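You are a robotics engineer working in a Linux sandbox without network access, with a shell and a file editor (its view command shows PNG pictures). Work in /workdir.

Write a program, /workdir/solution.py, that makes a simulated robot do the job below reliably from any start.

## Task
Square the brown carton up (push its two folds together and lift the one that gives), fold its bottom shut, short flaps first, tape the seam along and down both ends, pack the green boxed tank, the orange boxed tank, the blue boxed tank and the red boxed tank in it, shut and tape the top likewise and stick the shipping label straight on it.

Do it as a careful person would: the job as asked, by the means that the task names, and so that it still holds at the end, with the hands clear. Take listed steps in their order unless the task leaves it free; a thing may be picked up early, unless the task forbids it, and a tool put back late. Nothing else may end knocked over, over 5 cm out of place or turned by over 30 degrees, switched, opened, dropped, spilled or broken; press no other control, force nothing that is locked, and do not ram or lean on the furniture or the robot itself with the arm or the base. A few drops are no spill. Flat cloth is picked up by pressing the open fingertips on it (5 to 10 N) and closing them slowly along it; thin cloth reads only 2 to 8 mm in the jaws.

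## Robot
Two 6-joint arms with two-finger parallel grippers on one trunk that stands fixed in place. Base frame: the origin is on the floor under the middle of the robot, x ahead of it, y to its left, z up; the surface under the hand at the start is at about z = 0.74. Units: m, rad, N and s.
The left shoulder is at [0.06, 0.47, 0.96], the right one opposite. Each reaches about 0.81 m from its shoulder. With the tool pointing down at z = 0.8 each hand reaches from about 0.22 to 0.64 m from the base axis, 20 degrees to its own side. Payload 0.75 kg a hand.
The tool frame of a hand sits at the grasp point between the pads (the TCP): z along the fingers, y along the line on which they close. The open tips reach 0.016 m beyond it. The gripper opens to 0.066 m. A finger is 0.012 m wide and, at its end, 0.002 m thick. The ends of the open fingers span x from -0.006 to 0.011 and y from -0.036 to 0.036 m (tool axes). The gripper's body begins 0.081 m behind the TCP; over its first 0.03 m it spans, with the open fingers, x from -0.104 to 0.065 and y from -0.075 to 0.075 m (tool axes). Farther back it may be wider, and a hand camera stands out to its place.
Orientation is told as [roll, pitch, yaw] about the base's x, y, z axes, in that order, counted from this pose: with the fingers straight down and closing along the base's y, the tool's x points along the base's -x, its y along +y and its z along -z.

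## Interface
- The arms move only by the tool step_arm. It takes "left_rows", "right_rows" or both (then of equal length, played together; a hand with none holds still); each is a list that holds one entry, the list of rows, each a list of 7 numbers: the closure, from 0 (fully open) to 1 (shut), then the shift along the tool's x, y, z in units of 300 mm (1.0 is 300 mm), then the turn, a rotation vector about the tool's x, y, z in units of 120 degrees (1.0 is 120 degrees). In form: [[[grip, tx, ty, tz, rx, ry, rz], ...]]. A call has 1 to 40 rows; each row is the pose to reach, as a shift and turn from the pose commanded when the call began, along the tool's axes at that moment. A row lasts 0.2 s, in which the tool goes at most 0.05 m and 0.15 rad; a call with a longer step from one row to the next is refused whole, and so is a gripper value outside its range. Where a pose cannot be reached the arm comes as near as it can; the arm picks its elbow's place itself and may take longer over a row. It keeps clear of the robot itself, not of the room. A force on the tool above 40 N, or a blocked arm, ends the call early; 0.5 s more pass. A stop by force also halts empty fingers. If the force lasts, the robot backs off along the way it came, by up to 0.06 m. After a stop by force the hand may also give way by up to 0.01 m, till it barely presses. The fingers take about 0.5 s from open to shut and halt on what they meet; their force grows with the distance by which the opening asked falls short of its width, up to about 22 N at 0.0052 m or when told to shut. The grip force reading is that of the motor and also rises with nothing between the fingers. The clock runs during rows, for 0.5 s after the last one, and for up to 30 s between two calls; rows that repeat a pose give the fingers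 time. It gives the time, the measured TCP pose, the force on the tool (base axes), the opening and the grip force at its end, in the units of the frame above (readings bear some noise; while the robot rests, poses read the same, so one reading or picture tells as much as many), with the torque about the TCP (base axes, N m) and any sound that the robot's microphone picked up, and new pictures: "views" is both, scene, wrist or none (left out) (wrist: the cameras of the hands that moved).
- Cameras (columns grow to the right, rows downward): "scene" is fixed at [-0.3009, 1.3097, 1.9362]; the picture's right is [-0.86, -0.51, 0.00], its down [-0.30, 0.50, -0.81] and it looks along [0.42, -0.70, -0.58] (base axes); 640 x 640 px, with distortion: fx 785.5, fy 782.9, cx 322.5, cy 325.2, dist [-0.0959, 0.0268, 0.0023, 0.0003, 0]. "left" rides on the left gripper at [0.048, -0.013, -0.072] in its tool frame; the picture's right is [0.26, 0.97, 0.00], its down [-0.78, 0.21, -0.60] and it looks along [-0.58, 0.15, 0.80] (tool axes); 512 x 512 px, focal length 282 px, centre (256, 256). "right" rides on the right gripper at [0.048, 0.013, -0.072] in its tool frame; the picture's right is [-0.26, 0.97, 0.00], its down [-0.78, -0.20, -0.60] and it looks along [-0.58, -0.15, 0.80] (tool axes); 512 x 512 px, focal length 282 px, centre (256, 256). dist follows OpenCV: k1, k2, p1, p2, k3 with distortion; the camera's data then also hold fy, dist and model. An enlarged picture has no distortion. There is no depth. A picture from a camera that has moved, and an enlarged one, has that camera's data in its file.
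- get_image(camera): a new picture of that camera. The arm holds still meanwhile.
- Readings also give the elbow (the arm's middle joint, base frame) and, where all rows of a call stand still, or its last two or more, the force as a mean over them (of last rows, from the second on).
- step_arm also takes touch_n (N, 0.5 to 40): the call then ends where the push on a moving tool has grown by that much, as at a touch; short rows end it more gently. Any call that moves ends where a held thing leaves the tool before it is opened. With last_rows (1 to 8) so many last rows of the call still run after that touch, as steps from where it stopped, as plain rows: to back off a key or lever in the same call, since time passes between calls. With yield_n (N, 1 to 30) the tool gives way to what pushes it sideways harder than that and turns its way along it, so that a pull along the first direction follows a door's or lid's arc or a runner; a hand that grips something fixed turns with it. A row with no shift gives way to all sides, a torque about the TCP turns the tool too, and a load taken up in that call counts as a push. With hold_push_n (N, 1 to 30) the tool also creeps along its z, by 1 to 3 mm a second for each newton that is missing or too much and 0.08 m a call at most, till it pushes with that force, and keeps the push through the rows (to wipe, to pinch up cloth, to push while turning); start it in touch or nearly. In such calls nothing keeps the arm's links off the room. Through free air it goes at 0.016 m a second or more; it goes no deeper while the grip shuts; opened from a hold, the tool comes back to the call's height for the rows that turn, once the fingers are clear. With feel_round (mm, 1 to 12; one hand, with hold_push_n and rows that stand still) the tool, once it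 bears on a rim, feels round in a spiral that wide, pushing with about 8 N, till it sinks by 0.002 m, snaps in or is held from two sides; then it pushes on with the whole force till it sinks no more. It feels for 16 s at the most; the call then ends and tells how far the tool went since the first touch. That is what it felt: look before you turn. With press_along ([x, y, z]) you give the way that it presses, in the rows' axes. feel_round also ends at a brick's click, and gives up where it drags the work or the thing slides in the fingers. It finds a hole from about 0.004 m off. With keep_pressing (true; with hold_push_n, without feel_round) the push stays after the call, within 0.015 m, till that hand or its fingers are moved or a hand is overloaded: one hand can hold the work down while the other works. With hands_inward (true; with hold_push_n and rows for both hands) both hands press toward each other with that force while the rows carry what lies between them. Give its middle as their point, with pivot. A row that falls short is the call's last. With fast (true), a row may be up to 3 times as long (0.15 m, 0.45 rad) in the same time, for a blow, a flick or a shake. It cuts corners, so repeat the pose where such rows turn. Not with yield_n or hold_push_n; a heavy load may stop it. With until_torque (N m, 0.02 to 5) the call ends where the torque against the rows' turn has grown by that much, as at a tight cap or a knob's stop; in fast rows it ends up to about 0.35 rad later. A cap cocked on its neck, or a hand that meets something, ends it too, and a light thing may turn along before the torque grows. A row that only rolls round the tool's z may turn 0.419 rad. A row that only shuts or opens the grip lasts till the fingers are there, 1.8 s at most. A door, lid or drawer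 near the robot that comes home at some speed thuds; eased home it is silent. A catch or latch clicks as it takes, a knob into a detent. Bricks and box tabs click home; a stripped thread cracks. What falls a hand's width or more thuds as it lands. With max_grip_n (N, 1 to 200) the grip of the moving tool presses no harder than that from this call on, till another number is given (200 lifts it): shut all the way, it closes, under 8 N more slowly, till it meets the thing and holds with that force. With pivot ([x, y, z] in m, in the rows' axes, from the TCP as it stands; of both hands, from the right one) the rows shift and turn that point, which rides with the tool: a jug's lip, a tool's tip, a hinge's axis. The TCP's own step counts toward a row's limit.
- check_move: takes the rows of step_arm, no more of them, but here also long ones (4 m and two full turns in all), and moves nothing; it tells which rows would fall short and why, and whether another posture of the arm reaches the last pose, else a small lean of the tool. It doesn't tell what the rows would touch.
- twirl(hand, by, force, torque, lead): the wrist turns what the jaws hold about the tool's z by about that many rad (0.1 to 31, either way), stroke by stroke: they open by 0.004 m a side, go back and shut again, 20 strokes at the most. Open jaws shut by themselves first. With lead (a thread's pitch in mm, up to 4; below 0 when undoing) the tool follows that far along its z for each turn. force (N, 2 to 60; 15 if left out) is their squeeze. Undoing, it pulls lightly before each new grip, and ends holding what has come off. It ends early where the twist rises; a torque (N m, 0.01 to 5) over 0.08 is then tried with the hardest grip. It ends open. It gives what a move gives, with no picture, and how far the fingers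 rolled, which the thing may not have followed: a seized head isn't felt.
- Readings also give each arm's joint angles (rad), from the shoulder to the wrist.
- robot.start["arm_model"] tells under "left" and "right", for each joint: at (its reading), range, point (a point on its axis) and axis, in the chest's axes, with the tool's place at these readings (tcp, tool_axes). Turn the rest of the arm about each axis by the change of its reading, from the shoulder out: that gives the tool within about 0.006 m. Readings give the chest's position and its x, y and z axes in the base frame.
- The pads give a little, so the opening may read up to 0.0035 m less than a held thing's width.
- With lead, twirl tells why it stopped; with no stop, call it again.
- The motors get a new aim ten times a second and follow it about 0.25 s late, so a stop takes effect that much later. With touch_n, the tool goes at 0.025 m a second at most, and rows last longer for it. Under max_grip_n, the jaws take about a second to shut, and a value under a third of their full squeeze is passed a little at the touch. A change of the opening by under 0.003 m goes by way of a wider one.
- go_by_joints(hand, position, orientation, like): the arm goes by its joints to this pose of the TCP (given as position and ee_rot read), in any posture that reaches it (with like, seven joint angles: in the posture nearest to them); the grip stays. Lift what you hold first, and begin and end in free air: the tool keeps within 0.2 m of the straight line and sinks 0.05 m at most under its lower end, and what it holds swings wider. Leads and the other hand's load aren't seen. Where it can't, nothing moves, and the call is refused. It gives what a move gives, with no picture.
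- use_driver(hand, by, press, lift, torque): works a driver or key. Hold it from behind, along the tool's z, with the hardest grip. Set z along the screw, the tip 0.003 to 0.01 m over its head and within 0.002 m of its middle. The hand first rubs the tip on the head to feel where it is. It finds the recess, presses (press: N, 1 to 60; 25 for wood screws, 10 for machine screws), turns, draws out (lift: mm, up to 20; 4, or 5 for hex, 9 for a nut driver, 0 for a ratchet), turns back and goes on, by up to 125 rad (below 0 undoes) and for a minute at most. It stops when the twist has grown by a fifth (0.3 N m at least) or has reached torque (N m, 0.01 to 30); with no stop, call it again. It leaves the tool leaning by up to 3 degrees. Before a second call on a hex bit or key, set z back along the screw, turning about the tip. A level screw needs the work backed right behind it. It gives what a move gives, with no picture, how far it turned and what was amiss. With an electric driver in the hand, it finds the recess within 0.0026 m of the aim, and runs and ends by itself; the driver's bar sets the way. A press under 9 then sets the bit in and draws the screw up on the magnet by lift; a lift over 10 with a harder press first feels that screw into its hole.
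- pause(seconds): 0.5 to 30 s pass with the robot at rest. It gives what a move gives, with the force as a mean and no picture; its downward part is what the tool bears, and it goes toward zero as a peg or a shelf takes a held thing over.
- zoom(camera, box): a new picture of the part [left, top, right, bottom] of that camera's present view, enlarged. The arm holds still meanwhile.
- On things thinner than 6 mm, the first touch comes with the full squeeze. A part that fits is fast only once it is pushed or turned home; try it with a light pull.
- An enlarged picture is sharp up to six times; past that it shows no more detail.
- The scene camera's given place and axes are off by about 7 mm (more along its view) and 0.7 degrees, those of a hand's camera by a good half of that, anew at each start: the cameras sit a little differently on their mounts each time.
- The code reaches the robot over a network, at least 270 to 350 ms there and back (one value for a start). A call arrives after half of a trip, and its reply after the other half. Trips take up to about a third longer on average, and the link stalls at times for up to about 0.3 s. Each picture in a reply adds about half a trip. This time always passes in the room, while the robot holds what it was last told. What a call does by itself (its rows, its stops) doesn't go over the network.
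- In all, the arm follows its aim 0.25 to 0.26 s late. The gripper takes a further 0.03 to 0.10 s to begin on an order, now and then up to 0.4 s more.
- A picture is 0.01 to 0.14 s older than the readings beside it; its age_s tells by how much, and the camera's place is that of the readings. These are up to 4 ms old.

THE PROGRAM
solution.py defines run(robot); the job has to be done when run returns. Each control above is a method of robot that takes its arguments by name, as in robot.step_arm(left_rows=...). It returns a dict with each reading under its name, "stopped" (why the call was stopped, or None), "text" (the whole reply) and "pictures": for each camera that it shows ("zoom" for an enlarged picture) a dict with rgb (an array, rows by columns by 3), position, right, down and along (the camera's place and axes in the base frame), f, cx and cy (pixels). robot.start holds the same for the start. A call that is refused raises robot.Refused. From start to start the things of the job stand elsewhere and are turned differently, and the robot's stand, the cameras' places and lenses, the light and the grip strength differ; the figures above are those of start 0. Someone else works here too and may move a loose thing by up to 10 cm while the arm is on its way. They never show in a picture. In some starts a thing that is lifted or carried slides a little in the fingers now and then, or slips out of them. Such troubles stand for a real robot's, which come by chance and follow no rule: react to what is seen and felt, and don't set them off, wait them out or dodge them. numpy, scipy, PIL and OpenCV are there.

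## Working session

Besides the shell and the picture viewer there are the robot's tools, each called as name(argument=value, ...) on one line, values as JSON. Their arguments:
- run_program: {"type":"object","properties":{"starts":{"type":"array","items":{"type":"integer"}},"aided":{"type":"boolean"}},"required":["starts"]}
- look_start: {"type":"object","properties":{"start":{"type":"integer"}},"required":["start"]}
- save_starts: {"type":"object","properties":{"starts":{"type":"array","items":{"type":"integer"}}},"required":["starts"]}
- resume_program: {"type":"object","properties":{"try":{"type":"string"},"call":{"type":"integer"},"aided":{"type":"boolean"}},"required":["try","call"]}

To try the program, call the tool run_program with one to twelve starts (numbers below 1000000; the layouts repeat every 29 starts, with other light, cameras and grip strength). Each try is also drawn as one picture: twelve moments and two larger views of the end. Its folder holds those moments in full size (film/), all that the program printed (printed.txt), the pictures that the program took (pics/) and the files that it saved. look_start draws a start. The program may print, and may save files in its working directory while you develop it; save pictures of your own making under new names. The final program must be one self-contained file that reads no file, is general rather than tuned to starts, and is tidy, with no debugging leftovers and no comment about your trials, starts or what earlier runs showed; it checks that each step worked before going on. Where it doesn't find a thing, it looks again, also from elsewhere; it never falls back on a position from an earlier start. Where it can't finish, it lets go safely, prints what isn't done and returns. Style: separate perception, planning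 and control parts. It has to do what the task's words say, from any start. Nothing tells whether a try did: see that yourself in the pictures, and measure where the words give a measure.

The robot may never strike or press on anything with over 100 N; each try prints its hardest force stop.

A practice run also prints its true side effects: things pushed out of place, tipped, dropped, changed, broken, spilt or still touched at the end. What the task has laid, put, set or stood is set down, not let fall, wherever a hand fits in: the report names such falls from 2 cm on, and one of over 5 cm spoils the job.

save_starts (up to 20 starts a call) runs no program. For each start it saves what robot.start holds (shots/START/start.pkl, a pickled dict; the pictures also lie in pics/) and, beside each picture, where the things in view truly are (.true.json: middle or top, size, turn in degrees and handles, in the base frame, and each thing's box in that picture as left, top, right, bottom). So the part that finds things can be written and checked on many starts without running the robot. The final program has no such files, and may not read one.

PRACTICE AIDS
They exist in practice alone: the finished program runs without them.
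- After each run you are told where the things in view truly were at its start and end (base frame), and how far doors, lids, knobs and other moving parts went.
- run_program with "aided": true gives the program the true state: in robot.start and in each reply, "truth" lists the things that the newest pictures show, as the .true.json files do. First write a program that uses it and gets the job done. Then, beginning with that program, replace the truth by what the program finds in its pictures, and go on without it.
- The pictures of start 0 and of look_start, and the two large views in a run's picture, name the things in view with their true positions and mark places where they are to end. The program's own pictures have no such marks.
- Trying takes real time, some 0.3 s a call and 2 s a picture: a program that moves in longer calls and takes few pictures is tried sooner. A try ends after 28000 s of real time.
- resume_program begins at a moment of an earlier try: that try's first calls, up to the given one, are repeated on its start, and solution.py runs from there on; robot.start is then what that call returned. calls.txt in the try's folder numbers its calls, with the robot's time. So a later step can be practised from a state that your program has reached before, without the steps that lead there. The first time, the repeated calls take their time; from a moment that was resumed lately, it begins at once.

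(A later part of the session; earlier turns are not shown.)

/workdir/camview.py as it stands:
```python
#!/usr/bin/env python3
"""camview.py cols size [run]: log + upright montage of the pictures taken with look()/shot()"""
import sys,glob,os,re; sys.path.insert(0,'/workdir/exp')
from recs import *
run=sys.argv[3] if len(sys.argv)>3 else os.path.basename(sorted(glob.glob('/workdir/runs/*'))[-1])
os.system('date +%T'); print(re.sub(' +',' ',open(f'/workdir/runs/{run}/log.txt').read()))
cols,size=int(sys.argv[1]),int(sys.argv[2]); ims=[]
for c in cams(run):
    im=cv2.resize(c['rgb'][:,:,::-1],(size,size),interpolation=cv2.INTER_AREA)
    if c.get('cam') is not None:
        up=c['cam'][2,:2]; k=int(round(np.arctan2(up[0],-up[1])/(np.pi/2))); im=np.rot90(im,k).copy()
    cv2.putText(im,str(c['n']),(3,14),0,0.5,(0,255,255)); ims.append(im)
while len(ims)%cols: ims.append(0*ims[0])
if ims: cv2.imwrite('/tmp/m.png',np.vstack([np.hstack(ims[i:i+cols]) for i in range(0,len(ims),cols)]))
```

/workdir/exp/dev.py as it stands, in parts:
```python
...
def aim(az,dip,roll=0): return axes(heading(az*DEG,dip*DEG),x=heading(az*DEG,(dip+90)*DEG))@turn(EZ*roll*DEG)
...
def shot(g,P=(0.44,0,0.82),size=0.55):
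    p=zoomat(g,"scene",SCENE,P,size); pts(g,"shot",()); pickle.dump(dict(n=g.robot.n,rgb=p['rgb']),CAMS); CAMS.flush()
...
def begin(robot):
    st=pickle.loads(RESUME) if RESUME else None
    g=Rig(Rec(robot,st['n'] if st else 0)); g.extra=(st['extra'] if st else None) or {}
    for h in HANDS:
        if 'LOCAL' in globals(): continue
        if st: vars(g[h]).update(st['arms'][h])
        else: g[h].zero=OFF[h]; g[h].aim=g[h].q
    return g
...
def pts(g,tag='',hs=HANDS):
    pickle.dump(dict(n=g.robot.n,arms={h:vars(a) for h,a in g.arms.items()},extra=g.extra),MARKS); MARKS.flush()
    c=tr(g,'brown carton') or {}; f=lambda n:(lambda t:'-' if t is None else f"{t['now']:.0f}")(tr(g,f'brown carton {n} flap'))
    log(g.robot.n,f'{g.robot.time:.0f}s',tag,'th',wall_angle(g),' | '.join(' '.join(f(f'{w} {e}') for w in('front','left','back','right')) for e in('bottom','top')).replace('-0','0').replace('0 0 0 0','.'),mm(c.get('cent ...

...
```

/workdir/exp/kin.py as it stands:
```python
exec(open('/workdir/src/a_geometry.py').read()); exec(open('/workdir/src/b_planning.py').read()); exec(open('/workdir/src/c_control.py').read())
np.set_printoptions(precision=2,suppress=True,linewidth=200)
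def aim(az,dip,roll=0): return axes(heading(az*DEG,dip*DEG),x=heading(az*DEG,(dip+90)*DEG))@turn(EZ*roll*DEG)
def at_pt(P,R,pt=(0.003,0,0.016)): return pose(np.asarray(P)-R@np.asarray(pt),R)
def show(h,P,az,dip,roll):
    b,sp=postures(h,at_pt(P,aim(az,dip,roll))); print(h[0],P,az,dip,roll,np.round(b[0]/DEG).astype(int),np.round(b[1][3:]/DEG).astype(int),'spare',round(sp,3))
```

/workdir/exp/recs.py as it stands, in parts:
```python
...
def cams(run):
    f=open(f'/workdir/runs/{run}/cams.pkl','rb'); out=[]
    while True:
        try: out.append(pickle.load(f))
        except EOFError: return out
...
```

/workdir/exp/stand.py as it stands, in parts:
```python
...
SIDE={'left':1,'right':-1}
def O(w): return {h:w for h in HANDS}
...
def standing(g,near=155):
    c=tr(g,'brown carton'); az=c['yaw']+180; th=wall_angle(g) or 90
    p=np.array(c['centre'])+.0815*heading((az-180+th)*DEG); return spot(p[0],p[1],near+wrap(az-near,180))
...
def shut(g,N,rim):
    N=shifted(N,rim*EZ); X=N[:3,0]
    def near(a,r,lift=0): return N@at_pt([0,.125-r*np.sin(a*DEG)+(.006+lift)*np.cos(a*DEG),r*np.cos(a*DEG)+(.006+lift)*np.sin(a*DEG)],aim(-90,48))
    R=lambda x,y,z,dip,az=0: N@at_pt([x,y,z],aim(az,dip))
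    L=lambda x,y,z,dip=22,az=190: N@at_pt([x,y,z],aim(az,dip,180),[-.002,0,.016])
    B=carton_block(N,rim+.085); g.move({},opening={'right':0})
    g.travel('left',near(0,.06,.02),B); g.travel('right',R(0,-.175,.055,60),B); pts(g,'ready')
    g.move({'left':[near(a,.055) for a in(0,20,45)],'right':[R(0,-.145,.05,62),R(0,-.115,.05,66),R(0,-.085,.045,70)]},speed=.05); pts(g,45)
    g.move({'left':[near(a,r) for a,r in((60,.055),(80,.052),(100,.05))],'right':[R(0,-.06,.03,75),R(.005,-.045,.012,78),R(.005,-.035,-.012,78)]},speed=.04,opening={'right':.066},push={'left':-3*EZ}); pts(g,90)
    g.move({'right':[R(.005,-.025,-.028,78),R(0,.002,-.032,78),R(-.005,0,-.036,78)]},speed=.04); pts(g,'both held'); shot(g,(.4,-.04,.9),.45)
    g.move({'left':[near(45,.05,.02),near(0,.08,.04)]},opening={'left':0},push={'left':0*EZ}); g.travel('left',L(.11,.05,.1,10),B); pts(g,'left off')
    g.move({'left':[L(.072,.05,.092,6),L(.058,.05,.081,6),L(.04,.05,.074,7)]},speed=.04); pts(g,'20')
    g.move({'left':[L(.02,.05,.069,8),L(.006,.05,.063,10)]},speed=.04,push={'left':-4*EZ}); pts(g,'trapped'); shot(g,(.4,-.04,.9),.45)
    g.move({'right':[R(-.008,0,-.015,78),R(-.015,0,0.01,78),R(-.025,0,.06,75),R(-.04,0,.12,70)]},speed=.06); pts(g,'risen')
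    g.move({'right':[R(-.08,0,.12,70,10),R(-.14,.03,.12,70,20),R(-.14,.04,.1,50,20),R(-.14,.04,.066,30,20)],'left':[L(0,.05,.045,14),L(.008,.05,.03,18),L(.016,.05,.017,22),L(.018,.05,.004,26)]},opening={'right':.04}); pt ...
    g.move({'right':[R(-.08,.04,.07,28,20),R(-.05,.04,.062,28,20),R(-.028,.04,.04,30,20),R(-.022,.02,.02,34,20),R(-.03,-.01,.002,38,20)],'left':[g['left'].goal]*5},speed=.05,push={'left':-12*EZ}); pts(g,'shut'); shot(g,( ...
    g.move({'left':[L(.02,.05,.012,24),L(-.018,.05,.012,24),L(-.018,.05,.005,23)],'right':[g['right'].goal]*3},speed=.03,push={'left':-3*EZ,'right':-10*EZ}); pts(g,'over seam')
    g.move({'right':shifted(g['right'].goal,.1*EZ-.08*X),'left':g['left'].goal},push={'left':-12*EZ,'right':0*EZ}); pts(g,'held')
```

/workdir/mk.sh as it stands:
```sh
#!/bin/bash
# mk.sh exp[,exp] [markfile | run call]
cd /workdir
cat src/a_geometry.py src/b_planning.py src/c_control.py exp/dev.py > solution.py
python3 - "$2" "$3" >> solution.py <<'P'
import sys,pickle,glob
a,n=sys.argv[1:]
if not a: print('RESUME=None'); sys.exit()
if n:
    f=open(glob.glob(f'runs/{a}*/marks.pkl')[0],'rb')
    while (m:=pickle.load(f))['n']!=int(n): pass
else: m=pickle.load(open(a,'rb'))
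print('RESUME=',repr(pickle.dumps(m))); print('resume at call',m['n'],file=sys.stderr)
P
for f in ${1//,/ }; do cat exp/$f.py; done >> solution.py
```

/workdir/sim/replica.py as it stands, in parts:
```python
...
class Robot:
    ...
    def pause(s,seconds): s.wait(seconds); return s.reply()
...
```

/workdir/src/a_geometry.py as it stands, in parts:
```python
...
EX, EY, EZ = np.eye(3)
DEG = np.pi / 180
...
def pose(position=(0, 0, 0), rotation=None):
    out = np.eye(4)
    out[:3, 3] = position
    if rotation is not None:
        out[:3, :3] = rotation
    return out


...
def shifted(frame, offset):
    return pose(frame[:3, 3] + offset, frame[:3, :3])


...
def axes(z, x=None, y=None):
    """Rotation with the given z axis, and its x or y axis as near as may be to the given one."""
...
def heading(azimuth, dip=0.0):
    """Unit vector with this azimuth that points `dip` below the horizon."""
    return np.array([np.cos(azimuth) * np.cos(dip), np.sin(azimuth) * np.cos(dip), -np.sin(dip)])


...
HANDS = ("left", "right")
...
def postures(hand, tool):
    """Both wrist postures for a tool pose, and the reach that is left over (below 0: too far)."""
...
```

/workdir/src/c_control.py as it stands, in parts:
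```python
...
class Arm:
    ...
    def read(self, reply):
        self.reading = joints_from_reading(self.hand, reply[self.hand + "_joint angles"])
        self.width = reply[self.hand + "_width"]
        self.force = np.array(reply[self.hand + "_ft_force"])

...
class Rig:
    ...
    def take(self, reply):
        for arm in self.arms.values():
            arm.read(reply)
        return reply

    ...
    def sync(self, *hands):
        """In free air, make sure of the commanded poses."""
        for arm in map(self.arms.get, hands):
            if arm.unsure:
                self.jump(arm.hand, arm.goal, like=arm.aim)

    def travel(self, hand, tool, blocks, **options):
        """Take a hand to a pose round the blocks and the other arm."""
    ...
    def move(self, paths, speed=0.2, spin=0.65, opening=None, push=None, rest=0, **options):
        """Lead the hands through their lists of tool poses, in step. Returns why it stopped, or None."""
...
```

```bash
cd /workdir && python3 - <<'E'
p='/workdir/exp/stand.py'; s=open(p).read()
a=s.index("    g.move({'left':[near(a,.055) for a in(0,20,45)]"); b=s.index("    g.move({'left':[L(.072,.05,.092,6)")
s=s[:a]+'''    far=lambda a,r,dip,lift=0: R(.005,-.125+r*np.sin(a*DEG)-(.005+lift)*np.cos(a*DEG),r*np.cos(a*DEG)+(.005+lift)*np.sin(a*DEG),dip)
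    g.move({'left':[near(a,.055) for a in(0,20,45)],'right':[far(0,.055,62,.012),far(20,.055,66,.003),far(45,.058,70)]},speed=.05); pts(g,45)
    g.move({'left':[near(a,r) for a,r in((65,.053),(85,.05),(105,.048),(125,.046))],'right':[far(a,r,d) for a,r,d in((65,.058,74),(85,.056,78),(105,.055,78),(126,.055,78))]},speed=.05,push=O(-4*EZ))
    g.take(g.robot.pause(seconds=7)); pts(g,'creased')
    g.move({'left':[near(a,r) for a,r in((100,.048),(70,.05),(45,.055),(0,.09))],'right':[far(a,r,78) for a,r in((100,.055),(70,.056),(50,.065))]+[R(0,0,.05,78)]},speed=.08,push=O(0*EZ)); pts(g,'let go')
    g.move({'right':R(0,0,0,78),'left':near(0,.09,.04)},opening={'left':0}); g.move({},opening={'right':.066})
    g.move({'right':R(-.003,0,-.034,78)},speed=.03,push={'right':-3*EZ}); pts(g,'both held')
    g.travel('left',L(.11,.05,.1,10),B); pts(g,'left off')
'''+s[b:]
open(p,'w').write(s)
E
sed -i 's/\[.42\]\*8/[.56]*8/' sim/replica.py
./mk.sh stand,s2 runs/029_start0/mark_rest.pkl && ./loc.py 0 'at=(.449,.075,-91,0,23)' q=15 | grep -v shot | cut -c1-300 | sed -n '1,5p;13,$p'
cat > exp/s3.py <<'E'
def run(robot):
    g=begin(robot)
    for h in HANDS: g[h].unsure=True
    N=standing(g); g.extra['N']=N; g.sync(*HANDS)
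    shut(g,N,.918); shot(g,(.4,-.04,.9))
E
./mk.sh stand,s3 035 35
```

```text
27 24s released th 89.7 . | . [347 46 870] -154 90 l[481 130 869] F[0 0 0] r[ 300 -177 868] F[0 0 0]
29 28s squeezed th 88.6 . | . [351 48 870] -154 90 l[347 50 872] F[-2 5 2] r[ 418 -106 869] F[ 1 -5 0]
33 35s aligned th 87.2 . | . [431 31 870] 155 90 l[440 64 871] F[0 0 0] r[ 341 -145 869] F[0 0 0]
[ 0.393 -0.0411]
36 49s ready th 87.2 . | . [431 31 870] 155 90 l[257 23 978] F[0 0 0] r[ 552 -114 974] F[0 0 0]
48 82s risen th 89.7 10 79 -4 75 | -9 0 9 0 [421 20 869] 156 90 l[ 366 -9 1012] F[ 3 1 17] r[ 375 -79 1031] F[0 0 0]
 STOP 49 the force on the tool passed its limit
CONTACTS left.finger0~table@6.0-7.9 carton.back-bottom~right.cam@67.7-71.7
MOVED carton 145
sim 84s wall 9sresume at call 15
Traceback (most recent call last):
  File "/workdir/solution.py", line 679, in shut
    g.move({'right':[R(-.08,0,.12,70,10),R(-.14,.03,.12,70,20),R(-.14,.04,.1,50,20),R(-.14,.04,.066,30,20)],'left':[L(0,.05,.045,14),L(.008,.05,.03,18),L(.016,.05,.017,22),L(.018,.05,.004,26)]},opening={'right':.04}); pts(g,'right off')
    ~~~~~~^^^^^^^^^^^^^^^^^^^^^^^^^^^^^^^^^^^^^^^^^^^^^^^^^^^^^^^^^^^^^^^^^^^^^^^^^^^^^^^^^^^^^^^^^^^^^^^^^^^^^^^^^^^^^^^^^^^^^^^^^^^^^^^^^^^^^^^^^^^^^^^^^^^^^^^^^^^^^^^^^^^^^^^^^^^^^^^^^^^^^^^^^^^^^^^^^^^^^^^^^^^^^^
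  File "/workdir/solution.py", line 428, in move
    return self.play(rows, options)
           ~~~~~~~~~^^^^^^^^^^^^^^^
  File "/workdir/solution.py", line 464, in play
    raise Trouble(stopped)
Trouble: the force on the tool passed its limit
resume at call 35
```

resume_program(try="035_start0", call=35, aided=true)

```text
start 0: the program ran to its end; ended at 134 s after 23 calls; force stops 0; side effects: order carton front bottom is still touched; picture: runs/038_start0/film.png
truly, at the start (base frame, m): brown carton middle [0.44, 0.07, 0.742], turned -90.0 degrees; boxed tank middle [0.35, 0.275, 0.761], turned 3.0 degrees; brown carton inside top [0.395, 0.07, 0.823], turned -90.0 degrees; boxed tank middle [0.32, 0.394, 0.761], turned 75.0 degrees; boxed tank middle [0.482, 0.33, 0.761], turned 173.0 degrees; boxed tank middle [0.459, 0.461, 0.761], turned 29.0 degrees; shipping label middle [0.555, -0.45, 0.815], turned -90.0 degrees; brown carton back bottom flap middle [0.349, -0.09, 0.751], turned to 0.0 degrees (shut 90.0, open 0.0); brown carton front bottom flap middle [0.349, 0.07, 0.742], turned to 0.0 degrees (shut 90.0, open 0.0); brown carton left bottom flap middle [0.353, 0.115, 0.748], turned to 0.0 degrees (shut 90.0, open 0.0); brown carton back wall middle [0.44, -0.09, 0.751], turned to 178.0 degrees (shut 90.0, open 0.0); brown carton left wall middle [0.44, 0.115, 0.748], turned to 2.0 degrees (shut 90.0, open 0.0); brown carton back top flap middle [0.531, -0.09, 0.751], turned to 0.0 degrees (shut 90.0, open 0.0); brown carton front top flap middle [0.531, 0.07, 0.742], turned to 0.0 degrees (shut 90.0, open 0.0); brown carton left top flap middle [0.527, 0.115, 0.748], turned to 0.0 degrees (shut 90.0, open 0.0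); spray mask middle [0.375, 0.62, 0.754], turned -89.0 degrees
truly, at the end (base frame, m): brown carton middle [0.44, 0.043, 0.871], turned 159.0 degrees; boxed tank middle [0.35, 0.275, 0.761], turned 3.0 degrees; boxed tank middle [0.32, 0.394, 0.761], turned 75.0 degrees; boxed tank middle [0.482, 0.33, 0.761], turned 173.0 degrees; boxed tank middle [0.459, 0.461, 0.761], turned 29.0 degrees; shipping label middle [0.555, -0.45, 0.815], turned -90.0 degrees; brown carton right bottom flap middle [0.33, -0.003, 0.918], turned to 90.0 degrees (shut 90.0, open 0.0); brown carton front bottom flap middle [0.425, 0.005, 0.922], turned to 90.3 degrees (shut 90.0, open 0.0); brown carton back bottom flap middle [0.39, -0.085, 0.952], turned to 41.5 degrees (shut 90.0, open 0.0); brown carton right wall middle [0.292, 0.012, 0.871], turned to 89.8 degrees (shut 90.0, open 0.0); brown carton back wall middle [0.38, -0.11, 0.871], turned to 90.2 degrees (shut 90.0, open 0.0); brown carton left bottom flap middle [0.49, -0.065, 0.918], turned to 90.0 degrees (shut 90.0, open 0.0); brown carton right top flap middle [0.292, 0.013, 0.784], turned to -0.0 degrees (shut 90.0, open 0.0); brown carton front top flap middle [0.44, 0.044, 0.78], turned to -1.2 degrees (shut 90.0, open 0.0); brown carton left wall middle [0.528, -0.079, 0.871], turned to 89.8 degrees (shut 90.0, open 0.0); red tape gun middle [0.458, -0.319, 0.769], turned 1.0 degrees
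truly, parts that move: brown carton back bottom flap turns from 90 (shut) to 0 (open) degrees: 0 at the start, -1.5 to 74.9 on the way, 41.5 at the end; brown carton front bottom flap turns from 90 (shut) to 0 (open) degrees: 0 at the start, -1.5 to 90.3 on the way, 90.3 at the end; brown carton left bottom flap turns from 90 (shut) to 0 (open) degrees: 0 at the start, 0 to 125.9 on the way, 90 at the end; brown carton back wall turns from 90 (shut) to 0 (open) degrees: 178 at the start, 90.2 to 178 on the way, 90.2 at the end; brown carton left wall turns from 90 (shut) to 0 (open) degrees: 2 at the start, 2 to 89.8 on the way, 89.8 at the end; brown carton back top flap turns from 90 (shut) to 0 (open) degrees: 0 at the start, -2.6 to 7.8 on the way, 7.8 at the end; brown carton front top flap turns from 90 (shut) to 0 (open) degrees: 0 at the start, -1.2 to 5.5 on the way, -1.2 at the end; brown carton left top flap turns from 90 (shut) to 0 (open) degrees: 0 at the start, 0 to 0 on the way, 0 at the end
```

```bash
cd /workdir && ./camview.py 3 360 | grep -v shot
```

```text
01:32:51
40 86s ready th 87.5 . | - - 0 0 [433 35 871] 156.0 90 l[261 22 975] F[ 0 -1 2] r[ 556 -109 975] F[-8 -6 -2]
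41 89s 45 th 86.2 0 33 0 34 | 0 - - 0 [435 28 871] 157.0 90 l[304 -6 963] F[-6 9 2] r[494 -84 962] F[7 0 4]
43 99s creased th 87.4 -2 126 -2 127 | 2 - - 0 [433 33 871] 157.0 90 l[324 0 892] F[ 2 -2 6] r[468 -69 886] F[0 0 4]
44 102s let go th 87.6 -2 75 -2 76 | 2 - -1 - [432 34 871] 157.0 90 l[ 278 15 1007] F[ 2 -6 0] r[397 -37 966] F[6 7 1]
47 107s both held th 87.8 -1 97 -1 100 | 1 - 0 - [428 32 871] 158.0 90 l[ 239 30 1007] F[ 1 -6 0] r[392 -41 880] F[1 1 2]
48 112s left off th 87.9 -1 98 -1 101 | 1 - 0 - [427 32 871] 158.0 90 l[ 394 82 1022] F[1 0 2] r[392 -42 878] F[0 0 2]
49 115s 20 th 87.6 13 98 -1 102 | 0 - 1 - [428 30 871] 158.0 90 l[ 373 22 1008] F[-4 8 7] r[393 -44 877] F[ 0 -2 2]
50 117s trapped th 87.5 40 99 -1 102 | 0 - 1 - [428 30 871] 158.0 90 l[361 -10 990] F[-4 4 6] r[393 -44 877] F[0 0 2]
52 121s risen th 87.8 41 88 -1 84 | -1 - - 0 [427 28 871] 158.0 90 l[359 -12 990] F[-3 3 6] r[ 381 -76 1031] F[ 1 2 -2]
53 124s right off th 87.6 90 90 -1 90 | 3 - 0 0 [438 59 871] 156.0 90 l[356 -7 927] F[-4 1 4] r[ 303 -152 978] F[0 0 2]
54 128s shut th 87.6 90 90 75 90 | 6 - -3 0 [441 61 871] 156.0 90 l[361 -4 925] F[-1 4 13] r[363 -41 940] F[-15 -1 14]
56 132s over seam th 87.8 90 90 75 90 | 3 - -1 0 [451 53 871] 159.0 90 l[374 -16 925] F[ 2 12 7] r[379 -51 940] F[-12 -8 25]
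57 133s held th 89.8 90 90 42 90 | -1 - 8 0 [440 43 871] 159.0 90 l[362 -28 925] F[ 2 3 14] r[ 362 -143 1020] F[4 2 0]
```

```bash
cd /workdir && cat exp/gun1.py; sed 's/  */ /g' runs/020_start0/log.txt | cut -c1-200 | head -8; python3 - <<'E'
p='/workdir/exp/stand.py'; s=open(p).read()
s=s[:s.index("    g.move({'right':[R(-.08,0,.12,70,10)")]+'''    shut_long(g,N)
def shut_long(g,N):
    R=lambda x,y,z,dip,az=0: N@at_pt([x,y,z],aim(az,dip))
    L=lambda x,y,z,dip=22,az=190: N@at_pt([x,y,z],aim(az,dip,180),[-.002,0,.016])
    edge=lambda a,up=0: L(.08-.081*np.sin(a*DEG)-.018,.05,.0035+.081*np.cos(a*DEG)+.003+up,np.interp(a,(40,90),(12,21)))
    def face(s,a,r,up=0):
        x,z=.08-r*np.sin(a*DEG)+(.004+up)*np.cos(a*DEG),.0035+r*np.cos(a*DEG)+(.004+up)*np.sin(a*DEG)
        return L(x,.03,z,32) if s>0 else R(-x,.03,z+.004,np.interp(a,(30,90),(28,38)),20)
    g.move({'left':[edge(a) for a in(50,60,75,90)]},speed=.05); pts(g,'one shut')
    g.move({'right':[R(-.08,0,.12,70,10),R(-.14,.03,.12,70,20),R(-.14,.04,.1,50,20),face(-1,0,.06,.03)]},opening={'right':.04})
    g.move({'left':[edge(a) for a in(75,60,45)]+[edge(45,.01),face(1,45,.056,.02)]},speed=.08,push={'left':0*EZ}); pts(g,'let go')
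    g.move({'left':[face(1,a,.056) for a in(45,60,75,91)]},speed=.06,push={'left':-4*EZ},opening={'left':.04}); pts(g,'again')
    g.move({'right':[face(-1,a,.058) for a in(0,20,40,60,75,93)],'left':[g['left'].goal]*6},speed=.05,push={'left':-10*EZ,'right':-3*EZ}); pts(g,'shut')
    g.take(g.robot.pause(seconds=5)); shot(g,(.4,-.04,.9),.45)
    g.move({h:[face(s,a,.057) for a in(75,60,45)]+[face(s,45,.057,.03)] for h,s in SIDE.items()},speed=.08,push=O(0*EZ)); pts(g,'half open')
'''
open(p,'w').write(s)
E
cat > exp/s3.py <<'E'
def run(robot):
    g=begin(robot); shut_long(g,shifted(g.extra['N'],.918*EZ)); shot(g,(.4,-.04,.9))
E
./mk.sh stand,s3 038 52
```

```text
def run(robot):
    g=begin(robot); h='right'
    g.jump('left',at_pt([0.3,0.55,1.0],aim(20,70)))
    for tgt,az,dip,dist,z in (((0.46,-0.325,0.78),0,90,0.27,(106,0,406,300)),((0.595,-0.355,0.79),0,90,0.14,(176,63,336,223)),((0.37,-0.337,0.78),0,90,0.16,(106,0,406,300))):
        g.jump(h,view_pose(h,tgt,az,dip,dist,0)); look(g,h,z)
    h='left'
    g.jump('right',at_pt([0.3,-0.5,1.0],aim(0,70)))
    g.jump(h,view_pose(h,(0.46,-0.325,0.77),-85,8,0.33,0)); look(g,h,(106,0,406,300))
    h='right'
    G=at_pt([0.405,-0.336,0.762],aim(2,88,0))
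    g.jump(h,shifted(G,[0,0,0.1])); g.move({h:G},speed=0.08); say(g,h); mark(g,'over')
    g.move({},opening={h:0}); say(g,h); state(g); log(g.robot.last['right_grasp_force'])
    g.move({h:shifted(G,[0,0,0.03])},speed=0.03,rest=3); say(g,h); state(g); look(g,'left',(106,0,406,300))
    g.move({h:shifted(G,[0,0,0.09])},speed=0.03,rest=3); say(g,h); state(g); log(g.robot.last['text'][:900]); look(g,'left',(106,0,406,300))
    g.robot.pause(seconds=5); state(g)
14 24.0 l tip [463 168 751] err [ 2.9 -1.5 8.7] F [-8. 5. 12.] w 0.0654
16 up roller [ 425 -277 789] F [ 3. -0. -5.] Fl [-7. 4. 12.] 0.0218 gun [ 437 -272 941] y24.0 t96 off c[-3 2 -6] h[-2 4 3]
17 over roller [527 6 803] F [-6. -4. -2.] Fl [-6. 3. 11.] 0.0218 gun [496 11 952] y13.0 t95 off c[-3 -1 -7] h[-2 2 3]
MARK over 17
18 down roller [527 6 764] F [-2. -2. -1.] Fl [-5. 4. 10.] 0.0218 gun [497 11 913] y14.0 t95 off c[-3 0 -7] h[-2 2 3]
MARK down 19
20 drag roller [484 4 764] F [ 6. 4. -4.] Fl [-5. 4. 9.] 0.0218 gun [452 8 913] y13.0 t96 off c[-3 -1 -7] h[-3 3 3]
22 drag roller [435 3 764] F [ 4. 4. -5.] Fl [-5. 3. 10.] 0.0218 gun [403 7 913] y13.0 t96 off c[-3 -1 -7] h[-3 2 3]resume at call 52
```

resume_program(try="038_start0", call=52, aided=true)

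```text
start 0: the program ran to its end; ended at 143 s after 9 calls; force stops 0; side effects: none; picture: runs/039_start0/film.png
truly, at the start (base frame, m): brown carton middle [0.44, 0.07, 0.742], turned -90.0 degrees; boxed tank middle [0.35, 0.275, 0.761], turned 3.0 degrees; brown carton inside top [0.395, 0.07, 0.823], turned -90.0 degrees; boxed tank middle [0.32, 0.394, 0.761], turned 75.0 degrees; boxed tank middle [0.482, 0.33, 0.761], turned 173.0 degrees; boxed tank middle [0.459, 0.461, 0.761], turned 29.0 degrees; shipping label middle [0.555, -0.45, 0.815], turned -90.0 degrees; brown carton back bottom flap middle [0.349, -0.09, 0.751], turned to 0.0 degrees (shut 90.0, open 0.0); brown carton front bottom flap middle [0.349, 0.07, 0.742], turned to 0.0 degrees (shut 90.0, open 0.0); brown carton left bottom flap middle [0.353, 0.115, 0.748], turned to 0.0 degrees (shut 90.0, open 0.0); brown carton back wall middle [0.44, -0.09, 0.751], turned to 178.0 degrees (shut 90.0, open 0.0); brown carton left wall middle [0.44, 0.115, 0.748], turned to 2.0 degrees (shut 90.0, open 0.0); brown carton back top flap middle [0.531, -0.09, 0.751], turned to 0.0 degrees (shut 90.0, open 0.0); brown carton front top flap middle [0.531, 0.07, 0.742], turned to 0.0 degrees (shut 90.0, open 0.0); brown carton left top flap middle [0.527, 0.115, 0.748], turned to 0.0 degrees (shut 90.0, open 0.0); spray mask middle [0.375, 0.62, 0.754], turned -89.0 degrees
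truly, at the end (base frame, m): brown carton middle [0.434, 0.054, 0.871], turned 159.0 degrees; boxed tank middle [0.35, 0.275, 0.761], turned 3.0 degrees; boxed tank middle [0.32, 0.394, 0.761], turned 75.0 degrees; boxed tank middle [0.482, 0.33, 0.761], turned 173.0 degrees; boxed tank middle [0.459, 0.461, 0.761], turned 29.0 degrees; shipping label middle [0.555, -0.45, 0.815], turned -90.0 degrees; brown carton front bottom flap middle [0.422, 0.024, 0.946], turned to 53.1 degrees (shut 90.0, open 0.0); brown carton back bottom flap middle [0.379, -0.069, 0.951], turned to 44.4 degrees (shut 90.0, open 0.0); brown carton right bottom flap middle [0.32, 0.009, 0.919], turned to 88.7 degrees (shut 90.0, open 0.0); brown carton back wall middle [0.368, -0.096, 0.871], turned to 92.4 degrees (shut 90.0, open 0.0); brown carton left bottom flap middle [0.482, -0.051, 0.919], turned to 88.8 degrees (shut 90.0, open 0.0); brown carton right wall middle [0.283, 0.025, 0.871], turned to 87.6 degrees (shut 90.0, open 0.0); brown carton front top flap middle [0.432, 0.049, 0.78], turned to 7.0 degrees (shut 90.0, open 0.0); brown carton right top flap middle [0.283, 0.025, 0.784], turned to -0.0 degrees (shut 90.0, open 0.0); brown carton left top flap middle [0.519, -0.067, 0.784], turned to 0.1 degrees (shut 90.0, open 0.0); red tape gun middle [0.458, -0.319, 0.769], turned 1.0 degrees
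truly, parts that move: brown carton back bottom flap turns from 90 (shut) to 0 (open) degrees: 0 at the start, -1.5 to 77.8 on the way, 44.4 at the end; brown carton front bottom flap turns from 90 (shut) to 0 (open) degrees: 0 at the start, -1.5 to 90.3 on the way, 53.1 at the end; brown carton left bottom flap turns from 90 (shut) to 0 (open) degrees: 0 at the start, 0 to 125.9 on the way, 88.8 at the end; brown carton back wall turns from 90 (shut) to 0 (open) degrees: 178 at the start, 91.9 to 178 on the way, 92.4 at the end; brown carton left wall turns from 90 (shut) to 0 (open) degrees: 2 at the start, 2 to 88.1 on the way, 87.6 at the end; brown carton back top flap turns from 90 (shut) to 0 (open) degrees: 0 at the start, -0.7 to 0.7 on the way, 0.2 at the end; brown carton front top flap turns from 90 (shut) to 0 (open) degrees: 0 at the start, -0.6 to 18 on the way, 7 at the end; brown carton left top flap turns from 90 (shut) to 0 (open) degrees: 0 at the start, 0 to 0.1 on the way, 0.1 at the end
```

```bash
cd /workdir && ./camview.py 3 360 | grep -v shot
```

```text
01:36:32
53 123s one shut th 87.6 88 90 -1 90 | 1 - 0 0 [427 32 871] 158.0 90 l[348 -36 930] F[-2 3 4] r[ 381 -75 1033] F[3 4 0]
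55 128s let go th 88.1 48 89 -1 85 | 1 - 1 - [423 31 871] 158.0 90 l[392 23 982] F[-2 1 -3] r[ 323 -131 979] F[0 0 2]
56 130s again th 87.6 86 90 -1 89 | 0 - - 0 [422 28 871] 159.0 90 l[382 -5 931] F[2 0 7] r[ 323 -132 978] F[0 1 1]
57 134s shut th 87.6 90 90 78 90 | 18 - 0 0 [435 59 867] 159.0 89 l[379 -5 925] F[-2 3 11] r[362 -42 937] F[-6 -7 12]
60 142s half open th 87.6 53 89 44 89 | 7 - 0 0 [434 54 871] 159.0 90 l[394 27 990] F[-1 0 -2] r[343 -83 990] F[ 4 3 -2]
```

```bash
cd /workdir && python3 - <<'E'
import sys; sys.path.insert(0,'/workdir/exp')
from recs import *
import glob
for r in('016','017','018','019','020','021','022'):
    try: print(r,[(c['n'],c['rgb'].shape[0]) for c in cams(r+'_start0')])
    except Exception as e: print(r,e)
E
./camview.py 3 480 019_start0 >/dev/null; cp /tmp/m.png /tmp/m1.png;  ./camview.py 3 400 021_start0 | cut -c1-150
```

```text
016 [Errno 2] No such file or directory: '/workdir/runs/016_start0/cams.pkl'
017 [Errno 2] No such file or directory: '/workdir/runs/017_start0/cams.pkl'
018 [Errno 2] No such file or directory: '/workdir/runs/018_start0/cams.pkl'
019 [(3, 512), (5, 512), (7, 512), (10, 512), (15, 512), (17, 512)]
020 [(15, 512), (19, 512), (21, 512), (23, 512), (25, 512)]
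021 [(21, 512), (23, 512), (25, 512), (27, 512), (29, 512), (31, 512)]
022 [(24, 512), (26, 512), (31, 512), (33, 512), (38, 512), (40, 512)]
01:36:50
20 down roller [531 8 765] F [-6. -4. 3.] Fl [-5. 3. 10.] 0.0218 gun [497 12 913] y14.0 t96 off c[-3 -1 -8] h[-2 2 3] ['boxed tank', 'boxed tank', 'bo
MARK down 21
22 drag roller [489 5 764] F [ 5. 3. -3.] Fl [-5. 3. 10.] 0.0218 gun [455 7 913] y14.0 t96 off c[-3 0 -6] h[-2 3 3] ['boxed tank', 'boxed tank', 'boxe
24 drag roller [437 7 764] F [ 4. 4. -3.] Fl [-4. 4. 11.] 0.0218 gun [404 8 913] y14.0 t96 off c[-3 0 -6] h[-2 2 4] ['boxed tank', 'boxed tank', 'boxe
MARK laid 25
26 lift roller [411 3 795] F [ 4. 5. -8.] Fl [-4. 2. 10.] 0.0218 gun [381 7 944] y13.0 t95 off c[-3 0 -6] h[-3 2 4] ['boxed tank', 'boxed tank', 'boxe
28 90 roller [409 1 795] F [-6. -4. -3.] Fl [-4. 1. 10.] 0.0218 gun [458 7 940] y96.0 t96 off c[-4 -1 -7] h[-4 2 2] ['boxed tank', 'boxed tank', 'boxe
30 128 roller [409 1 772] F [-3. -2. -2.] Fl [-3. 3. 10.] 0.0218 gun [537 8 856] y171.0 t95 off c[-4 -1 -8] h[-4 1 2] ['boxed tank', 'boxed tank', 'bo
```

View /tmp/m1.png

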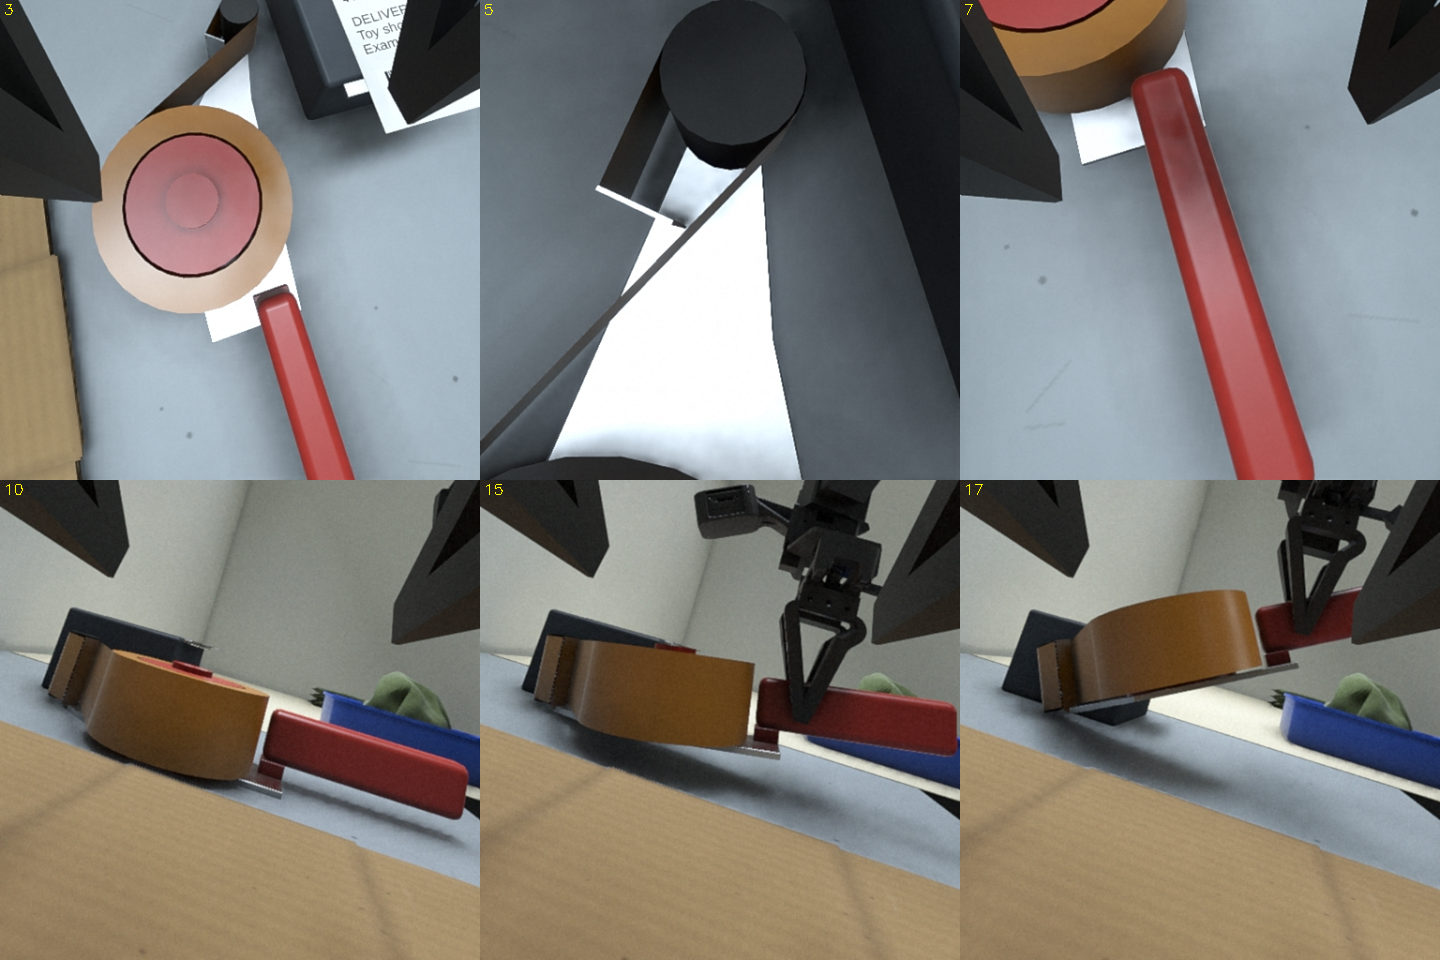

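```bash
cd /workdir && cat > /tmp/k.py <<'E'
exec(open('/workdir/exp/kin.py').read())
ROLLER=np.array([0.141,-0.05,0.0])
def gun_rot(az,psi):
    t=heading(az*DEG); x=-(np.cos(psi*DEG)*t+np.sin(psi*DEG)*EZ); return axes(np.cross(EZ,t),x=x)
import sys
for lean in(90,70):
  iG=at_pt([-.052,-.0185,-.007],aim(0,lean,0))
  for az,c in((155,(.40,-.03)),(170,(.44,-.03)),(180,(.44,-.03))):
    for top in(.925,.847):
      t=heading(az*DEG); out=[]
      for y,z,psi in((-.14,-.055,115),(-.125,.012,95),(-.03,.012,50),(.125,.012,30),(.14,-.055,28),(.145,-.055,60)):
        R=gun_rot(az,psi); T=pose(np.r_[c,top]+y*t+z*EZ-R@ROLLER,R)@iG; b,sp=postures('right',T); out.append(f"{np.round(b[0][3:]/DEG).astype(int)}{sp:.2f}")
      print(lean,az,top,*out)
E
python3 /tmp/k.py | sed 's/  */ /g'
```

```text
90 155 0.925 [112 53 81]0.10 [110 45 68]0.13 [162 32 -25]0.24 [-143 43 -89]0.23 [-146 54 -84]0.23 [-157 42 -47]0.25
90 155 0.847 [118 57 71]0.11 [120 50 53]0.15 [167 46 -31]0.26 [-149 54 -79]0.24 [-149 63 -77]0.23 [-161 55 -41]0.26
90 170 0.925 [ 87 62 122]-0.02 [91 58 93]0.03 [121 46 9]0.21 [173 42 -55]0.30 [179 57 -61]0.31 [157 45 -13]0.29
90 170 0.847 [ 90 62 114]-0.01 [98 59 79]0.05 [130 55 -6]0.23 [174 58 -57]0.31 [179 72 -62]0.31 [161 60 -20]0.30
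90 180 0.925 [ 88 70 121]-0.07 [ 84 68 111]-0.02 [109 58 17]0.19 [146 48 -36]0.33 [157 63 -51]0.36 [134 54 1]0.31
90 180 0.847 [ 90 70 114]-0.06 [ 87 67 101]0.00 [116 63 3]0.21 [152 64 -47]0.35 [159 79 -58]0.35 [140 66 -12]0.32
70 155 0.925 [ 76 56 115]0.06 [ 66 44 110]0.09 [-108 12 -110]0.21 [-100 50 -124]0.18 [-107 55 -113]0.18 [-102 30 -98]0.21
70 155 0.847 [ 83 54 101]0.07 [80 41 91]0.12 [-147 22 -69]0.24 [-110 53 -109]0.19 [-114 59 -101]0.19 [-123 35 -74]0.23
70 170 0.925 [ 68 76 134]-0.06 [ 58 72 129]-0.01 [100 18 33]0.20 [-130 33 -102]0.27 [-138 46 -90]0.29 [-174 12 -37]0.26
70 170 0.847 [ 70 74 127]-0.05 [ 67 62 108]0.02 [134 25 -4]0.23 [-144 45 -85]0.30 [-145 58 -78]0.30 [-177 28 -33]0.29
70 180 0.925 [ 70 83 130]-0.11 [ 63 78 123]-0.05 [91 33 37]0.19 [-162 26 -76]0.32 [-162 44 -74]0.35 [125 21 17]0.29
70 180 0.847 [ 71 81 125]-0.10 [ 64 76 117]-0.02 [112 36 12]0.23 [-169 44 -68]0.35 [-166 63 -68]0.36 [148 34 -9]0.32
```

```bash
cd /workdir && cat > /tmp/k.py <<'E'
exec(open('/workdir/exp/kin.py').read())
ROLLER=np.array([0.141,-0.05,0.0])
def gun_rot(az,psi):
    t=heading(az*DEG); x=-(np.cos(psi*DEG)*t+np.sin(psi*DEG)*EZ); return axes(np.cross(EZ,t),x=x)
for lean in(70,80,90,100,110):
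  iG=at_pt([-.052,-.0185,-.007],aim(0,lean,0))
  for az in range(115,186,10):
    ok=[]
    for cx in(.40,.44,.48):
     for cy in(-.14,-.10,-.06,-.02):
      t=heading(az*DEG); Q=[];S=[]
      for top in(.925,.847):
       for y,z,psi in((-.16,-.055,110),(-.125,.012,95),(-.03,.012,50),(.125,.012,35),(.14,-.055,33),(.145,-.055,60)):
        R=gun_rot(az,psi); T=pose(np.r_[cx,cy,top]+y*t+z*EZ-R@ROLLER,R)@iG; b,sp=postures('right',T); Q.append(b[0]/DEG); S.append(sp)
      Q=np.array(Q); cross=np.abs(np.diff(Q[:,3])).max()>150
      if not cross and min(S)>.03 and abs(Q[:,3]).max()<168 and Q[:,4].min()>15 and abs(Q[:,5]).max()<168: ok.append(f"({cx},{cy}:{abs(Q[:,3]).max():.0f},{Q[:,4].min():.0f},{min(S):.2f})".replace('0.','.'))
    if ok: print(lean,az,len(ok),*ok[:6])
E
python3 /tmp/k.py | sed 's/  */ /g'
```

```text
100 165 2 (.44,-.14:163,55,.04) (.44,-.1:167,53,.03)
100 175 1 (.4,-.14:150,60,.03)
110 155 4 (.44,-.14:167,63,.09) (.48,-.14:159,63,.05) (.48,-.1:163,60,.05) (.48,-.06:165,57,.04)
110 165 6 (.4,-.14:157,67,.08) (.4,-.1:161,65,.08) (.4,-.06:163,62,.06) (.4,-.02:165,59,.05) (.44,-.14:148,70,.04) (.44,-.1:153,67,.04)
110 175 1 (.4,-.14:135,76,.04)
```

```bash
cd /workdir && sed -i 's/for lean in(70,80,90,100,110):/for lean,roll,w in((30,0,0),(40,0,0),(50,0,0),(60,0,0),(90,180,1),(105,180,1)):/; s/aim(0,lean,0)/aim(0,lean,roll)/; s/Q.append(b\[0\]\/DEG)/Q.append(b[w]\/DEG*[1,1,1,1,1-2*w,1])/; s/range(115,186,10)/range(95,186,10)/; s/ok\[:6\]/ok[-4:]/' /tmp/k.py; python3 /tmp/k.py | sed 's/  */ /g'
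```

```text
40 135 2 (.4,-.14:65,52,.05) (.44,-.14:67,54,.05)
40 145 2 (.4,-.14:69,47,.04) (.4,-.1:68,50,.03)
50 135 6 (.44,-.14:76,43,.08) (.44,-.1:74,40,.05) (.48,-.14:78,39,.05) (.48,-.1:75,42,.04)
50 145 5 (.4,-.1:78,39,.06) (.4,-.06:76,41,.06) (.4,-.02:74,43,.03) (.44,-.14:83,31,.03)
60 125 1 (.48,-.14:85,26,.06)
60 135 5 (.44,-.1:88,31,.09) (.44,-.06:84,27,.05) (.48,-.1:89,32,.08) (.48,-.06:84,31,.05)
60 145 2 (.4,-.02:87,32,.07) (.44,-.02:88,29,.04)
90 105 3 (.4,-.14:85,30,.05) (.44,-.14:84,29,.04) (.48,-.14:85,28,.03)
90 115 6 (.44,-.14:76,28,.10) (.44,-.1:81,27,.06) (.48,-.14:75,28,.09) (.48,-.1:80,26,.05)
90 125 12 (.48,-.14:63,34,.15) (.48,-.1:68,30,.11) (.48,-.06:74,26,.07) (.48,-.02:82,23,.03)
90 135 12 (.48,-.14:63,30,.14) (.48,-.1:59,29,.14) (.48,-.06:58,28,.13) (.48,-.02:65,27,.09)
90 145 12 (.48,-.14:74,34,.09) (.48,-.1:72,31,.09) (.48,-.06:71,28,.08) (.48,-.02:69,26,.07)
90 155 10 (.44,-.06:77,34,.06) (.44,-.02:77,30,.05) (.48,-.14:84,39,.03) (.48,-.1:84,38,.03)
90 165 4 (.4,-.14:83,40,.06) (.4,-.1:82,40,.06) (.4,-.06:82,40,.05) (.4,-.02:82,37,.04)
105 95 1 (.4,-.14:72,64,.04)
105 105 5 (.4,-.1:68,59,.05) (.44,-.14:62,56,.08) (.44,-.1:67,54,.04) (.48,-.14:60,52,.07)
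105 115 9 (.44,-.06:61,49,.05) (.48,-.14:47,50,.12) (.48,-.1:52,48,.08) (.48,-.06:59,44,.04)
105 125 12 (.48,-.14:33,49,.17) (.48,-.1:37,46,.14) (.48,-.06:42,43,.10) (.48,-.02:49,39,.06)
105 135 12 (.48,-.14:41,50,.16) (.48,-.1:36,47,.15) (.48,-.06:32,44,.15) (.48,-.02:29,40,.11)
105 145 12 (.48,-.14:52,52,.10) (.48,-.1:48,49,.10) (.48,-.06:45,46,.09) (.48,-.02:42,42,.08)
105 155 11 (.44,-.02:51,48,.07) (.48,-.14:62,56,.05) (.48,-.1:60,54,.05) (.48,-.06:58,51,.04)
105 165 6 (.4,-.06:60,55,.06) (.4,-.02:58,53,.05) (.44,-.14:66,61,.04) (.44,-.1:65,59,.04)
105 175 1 (.4,-.14:70,67,.03)
```

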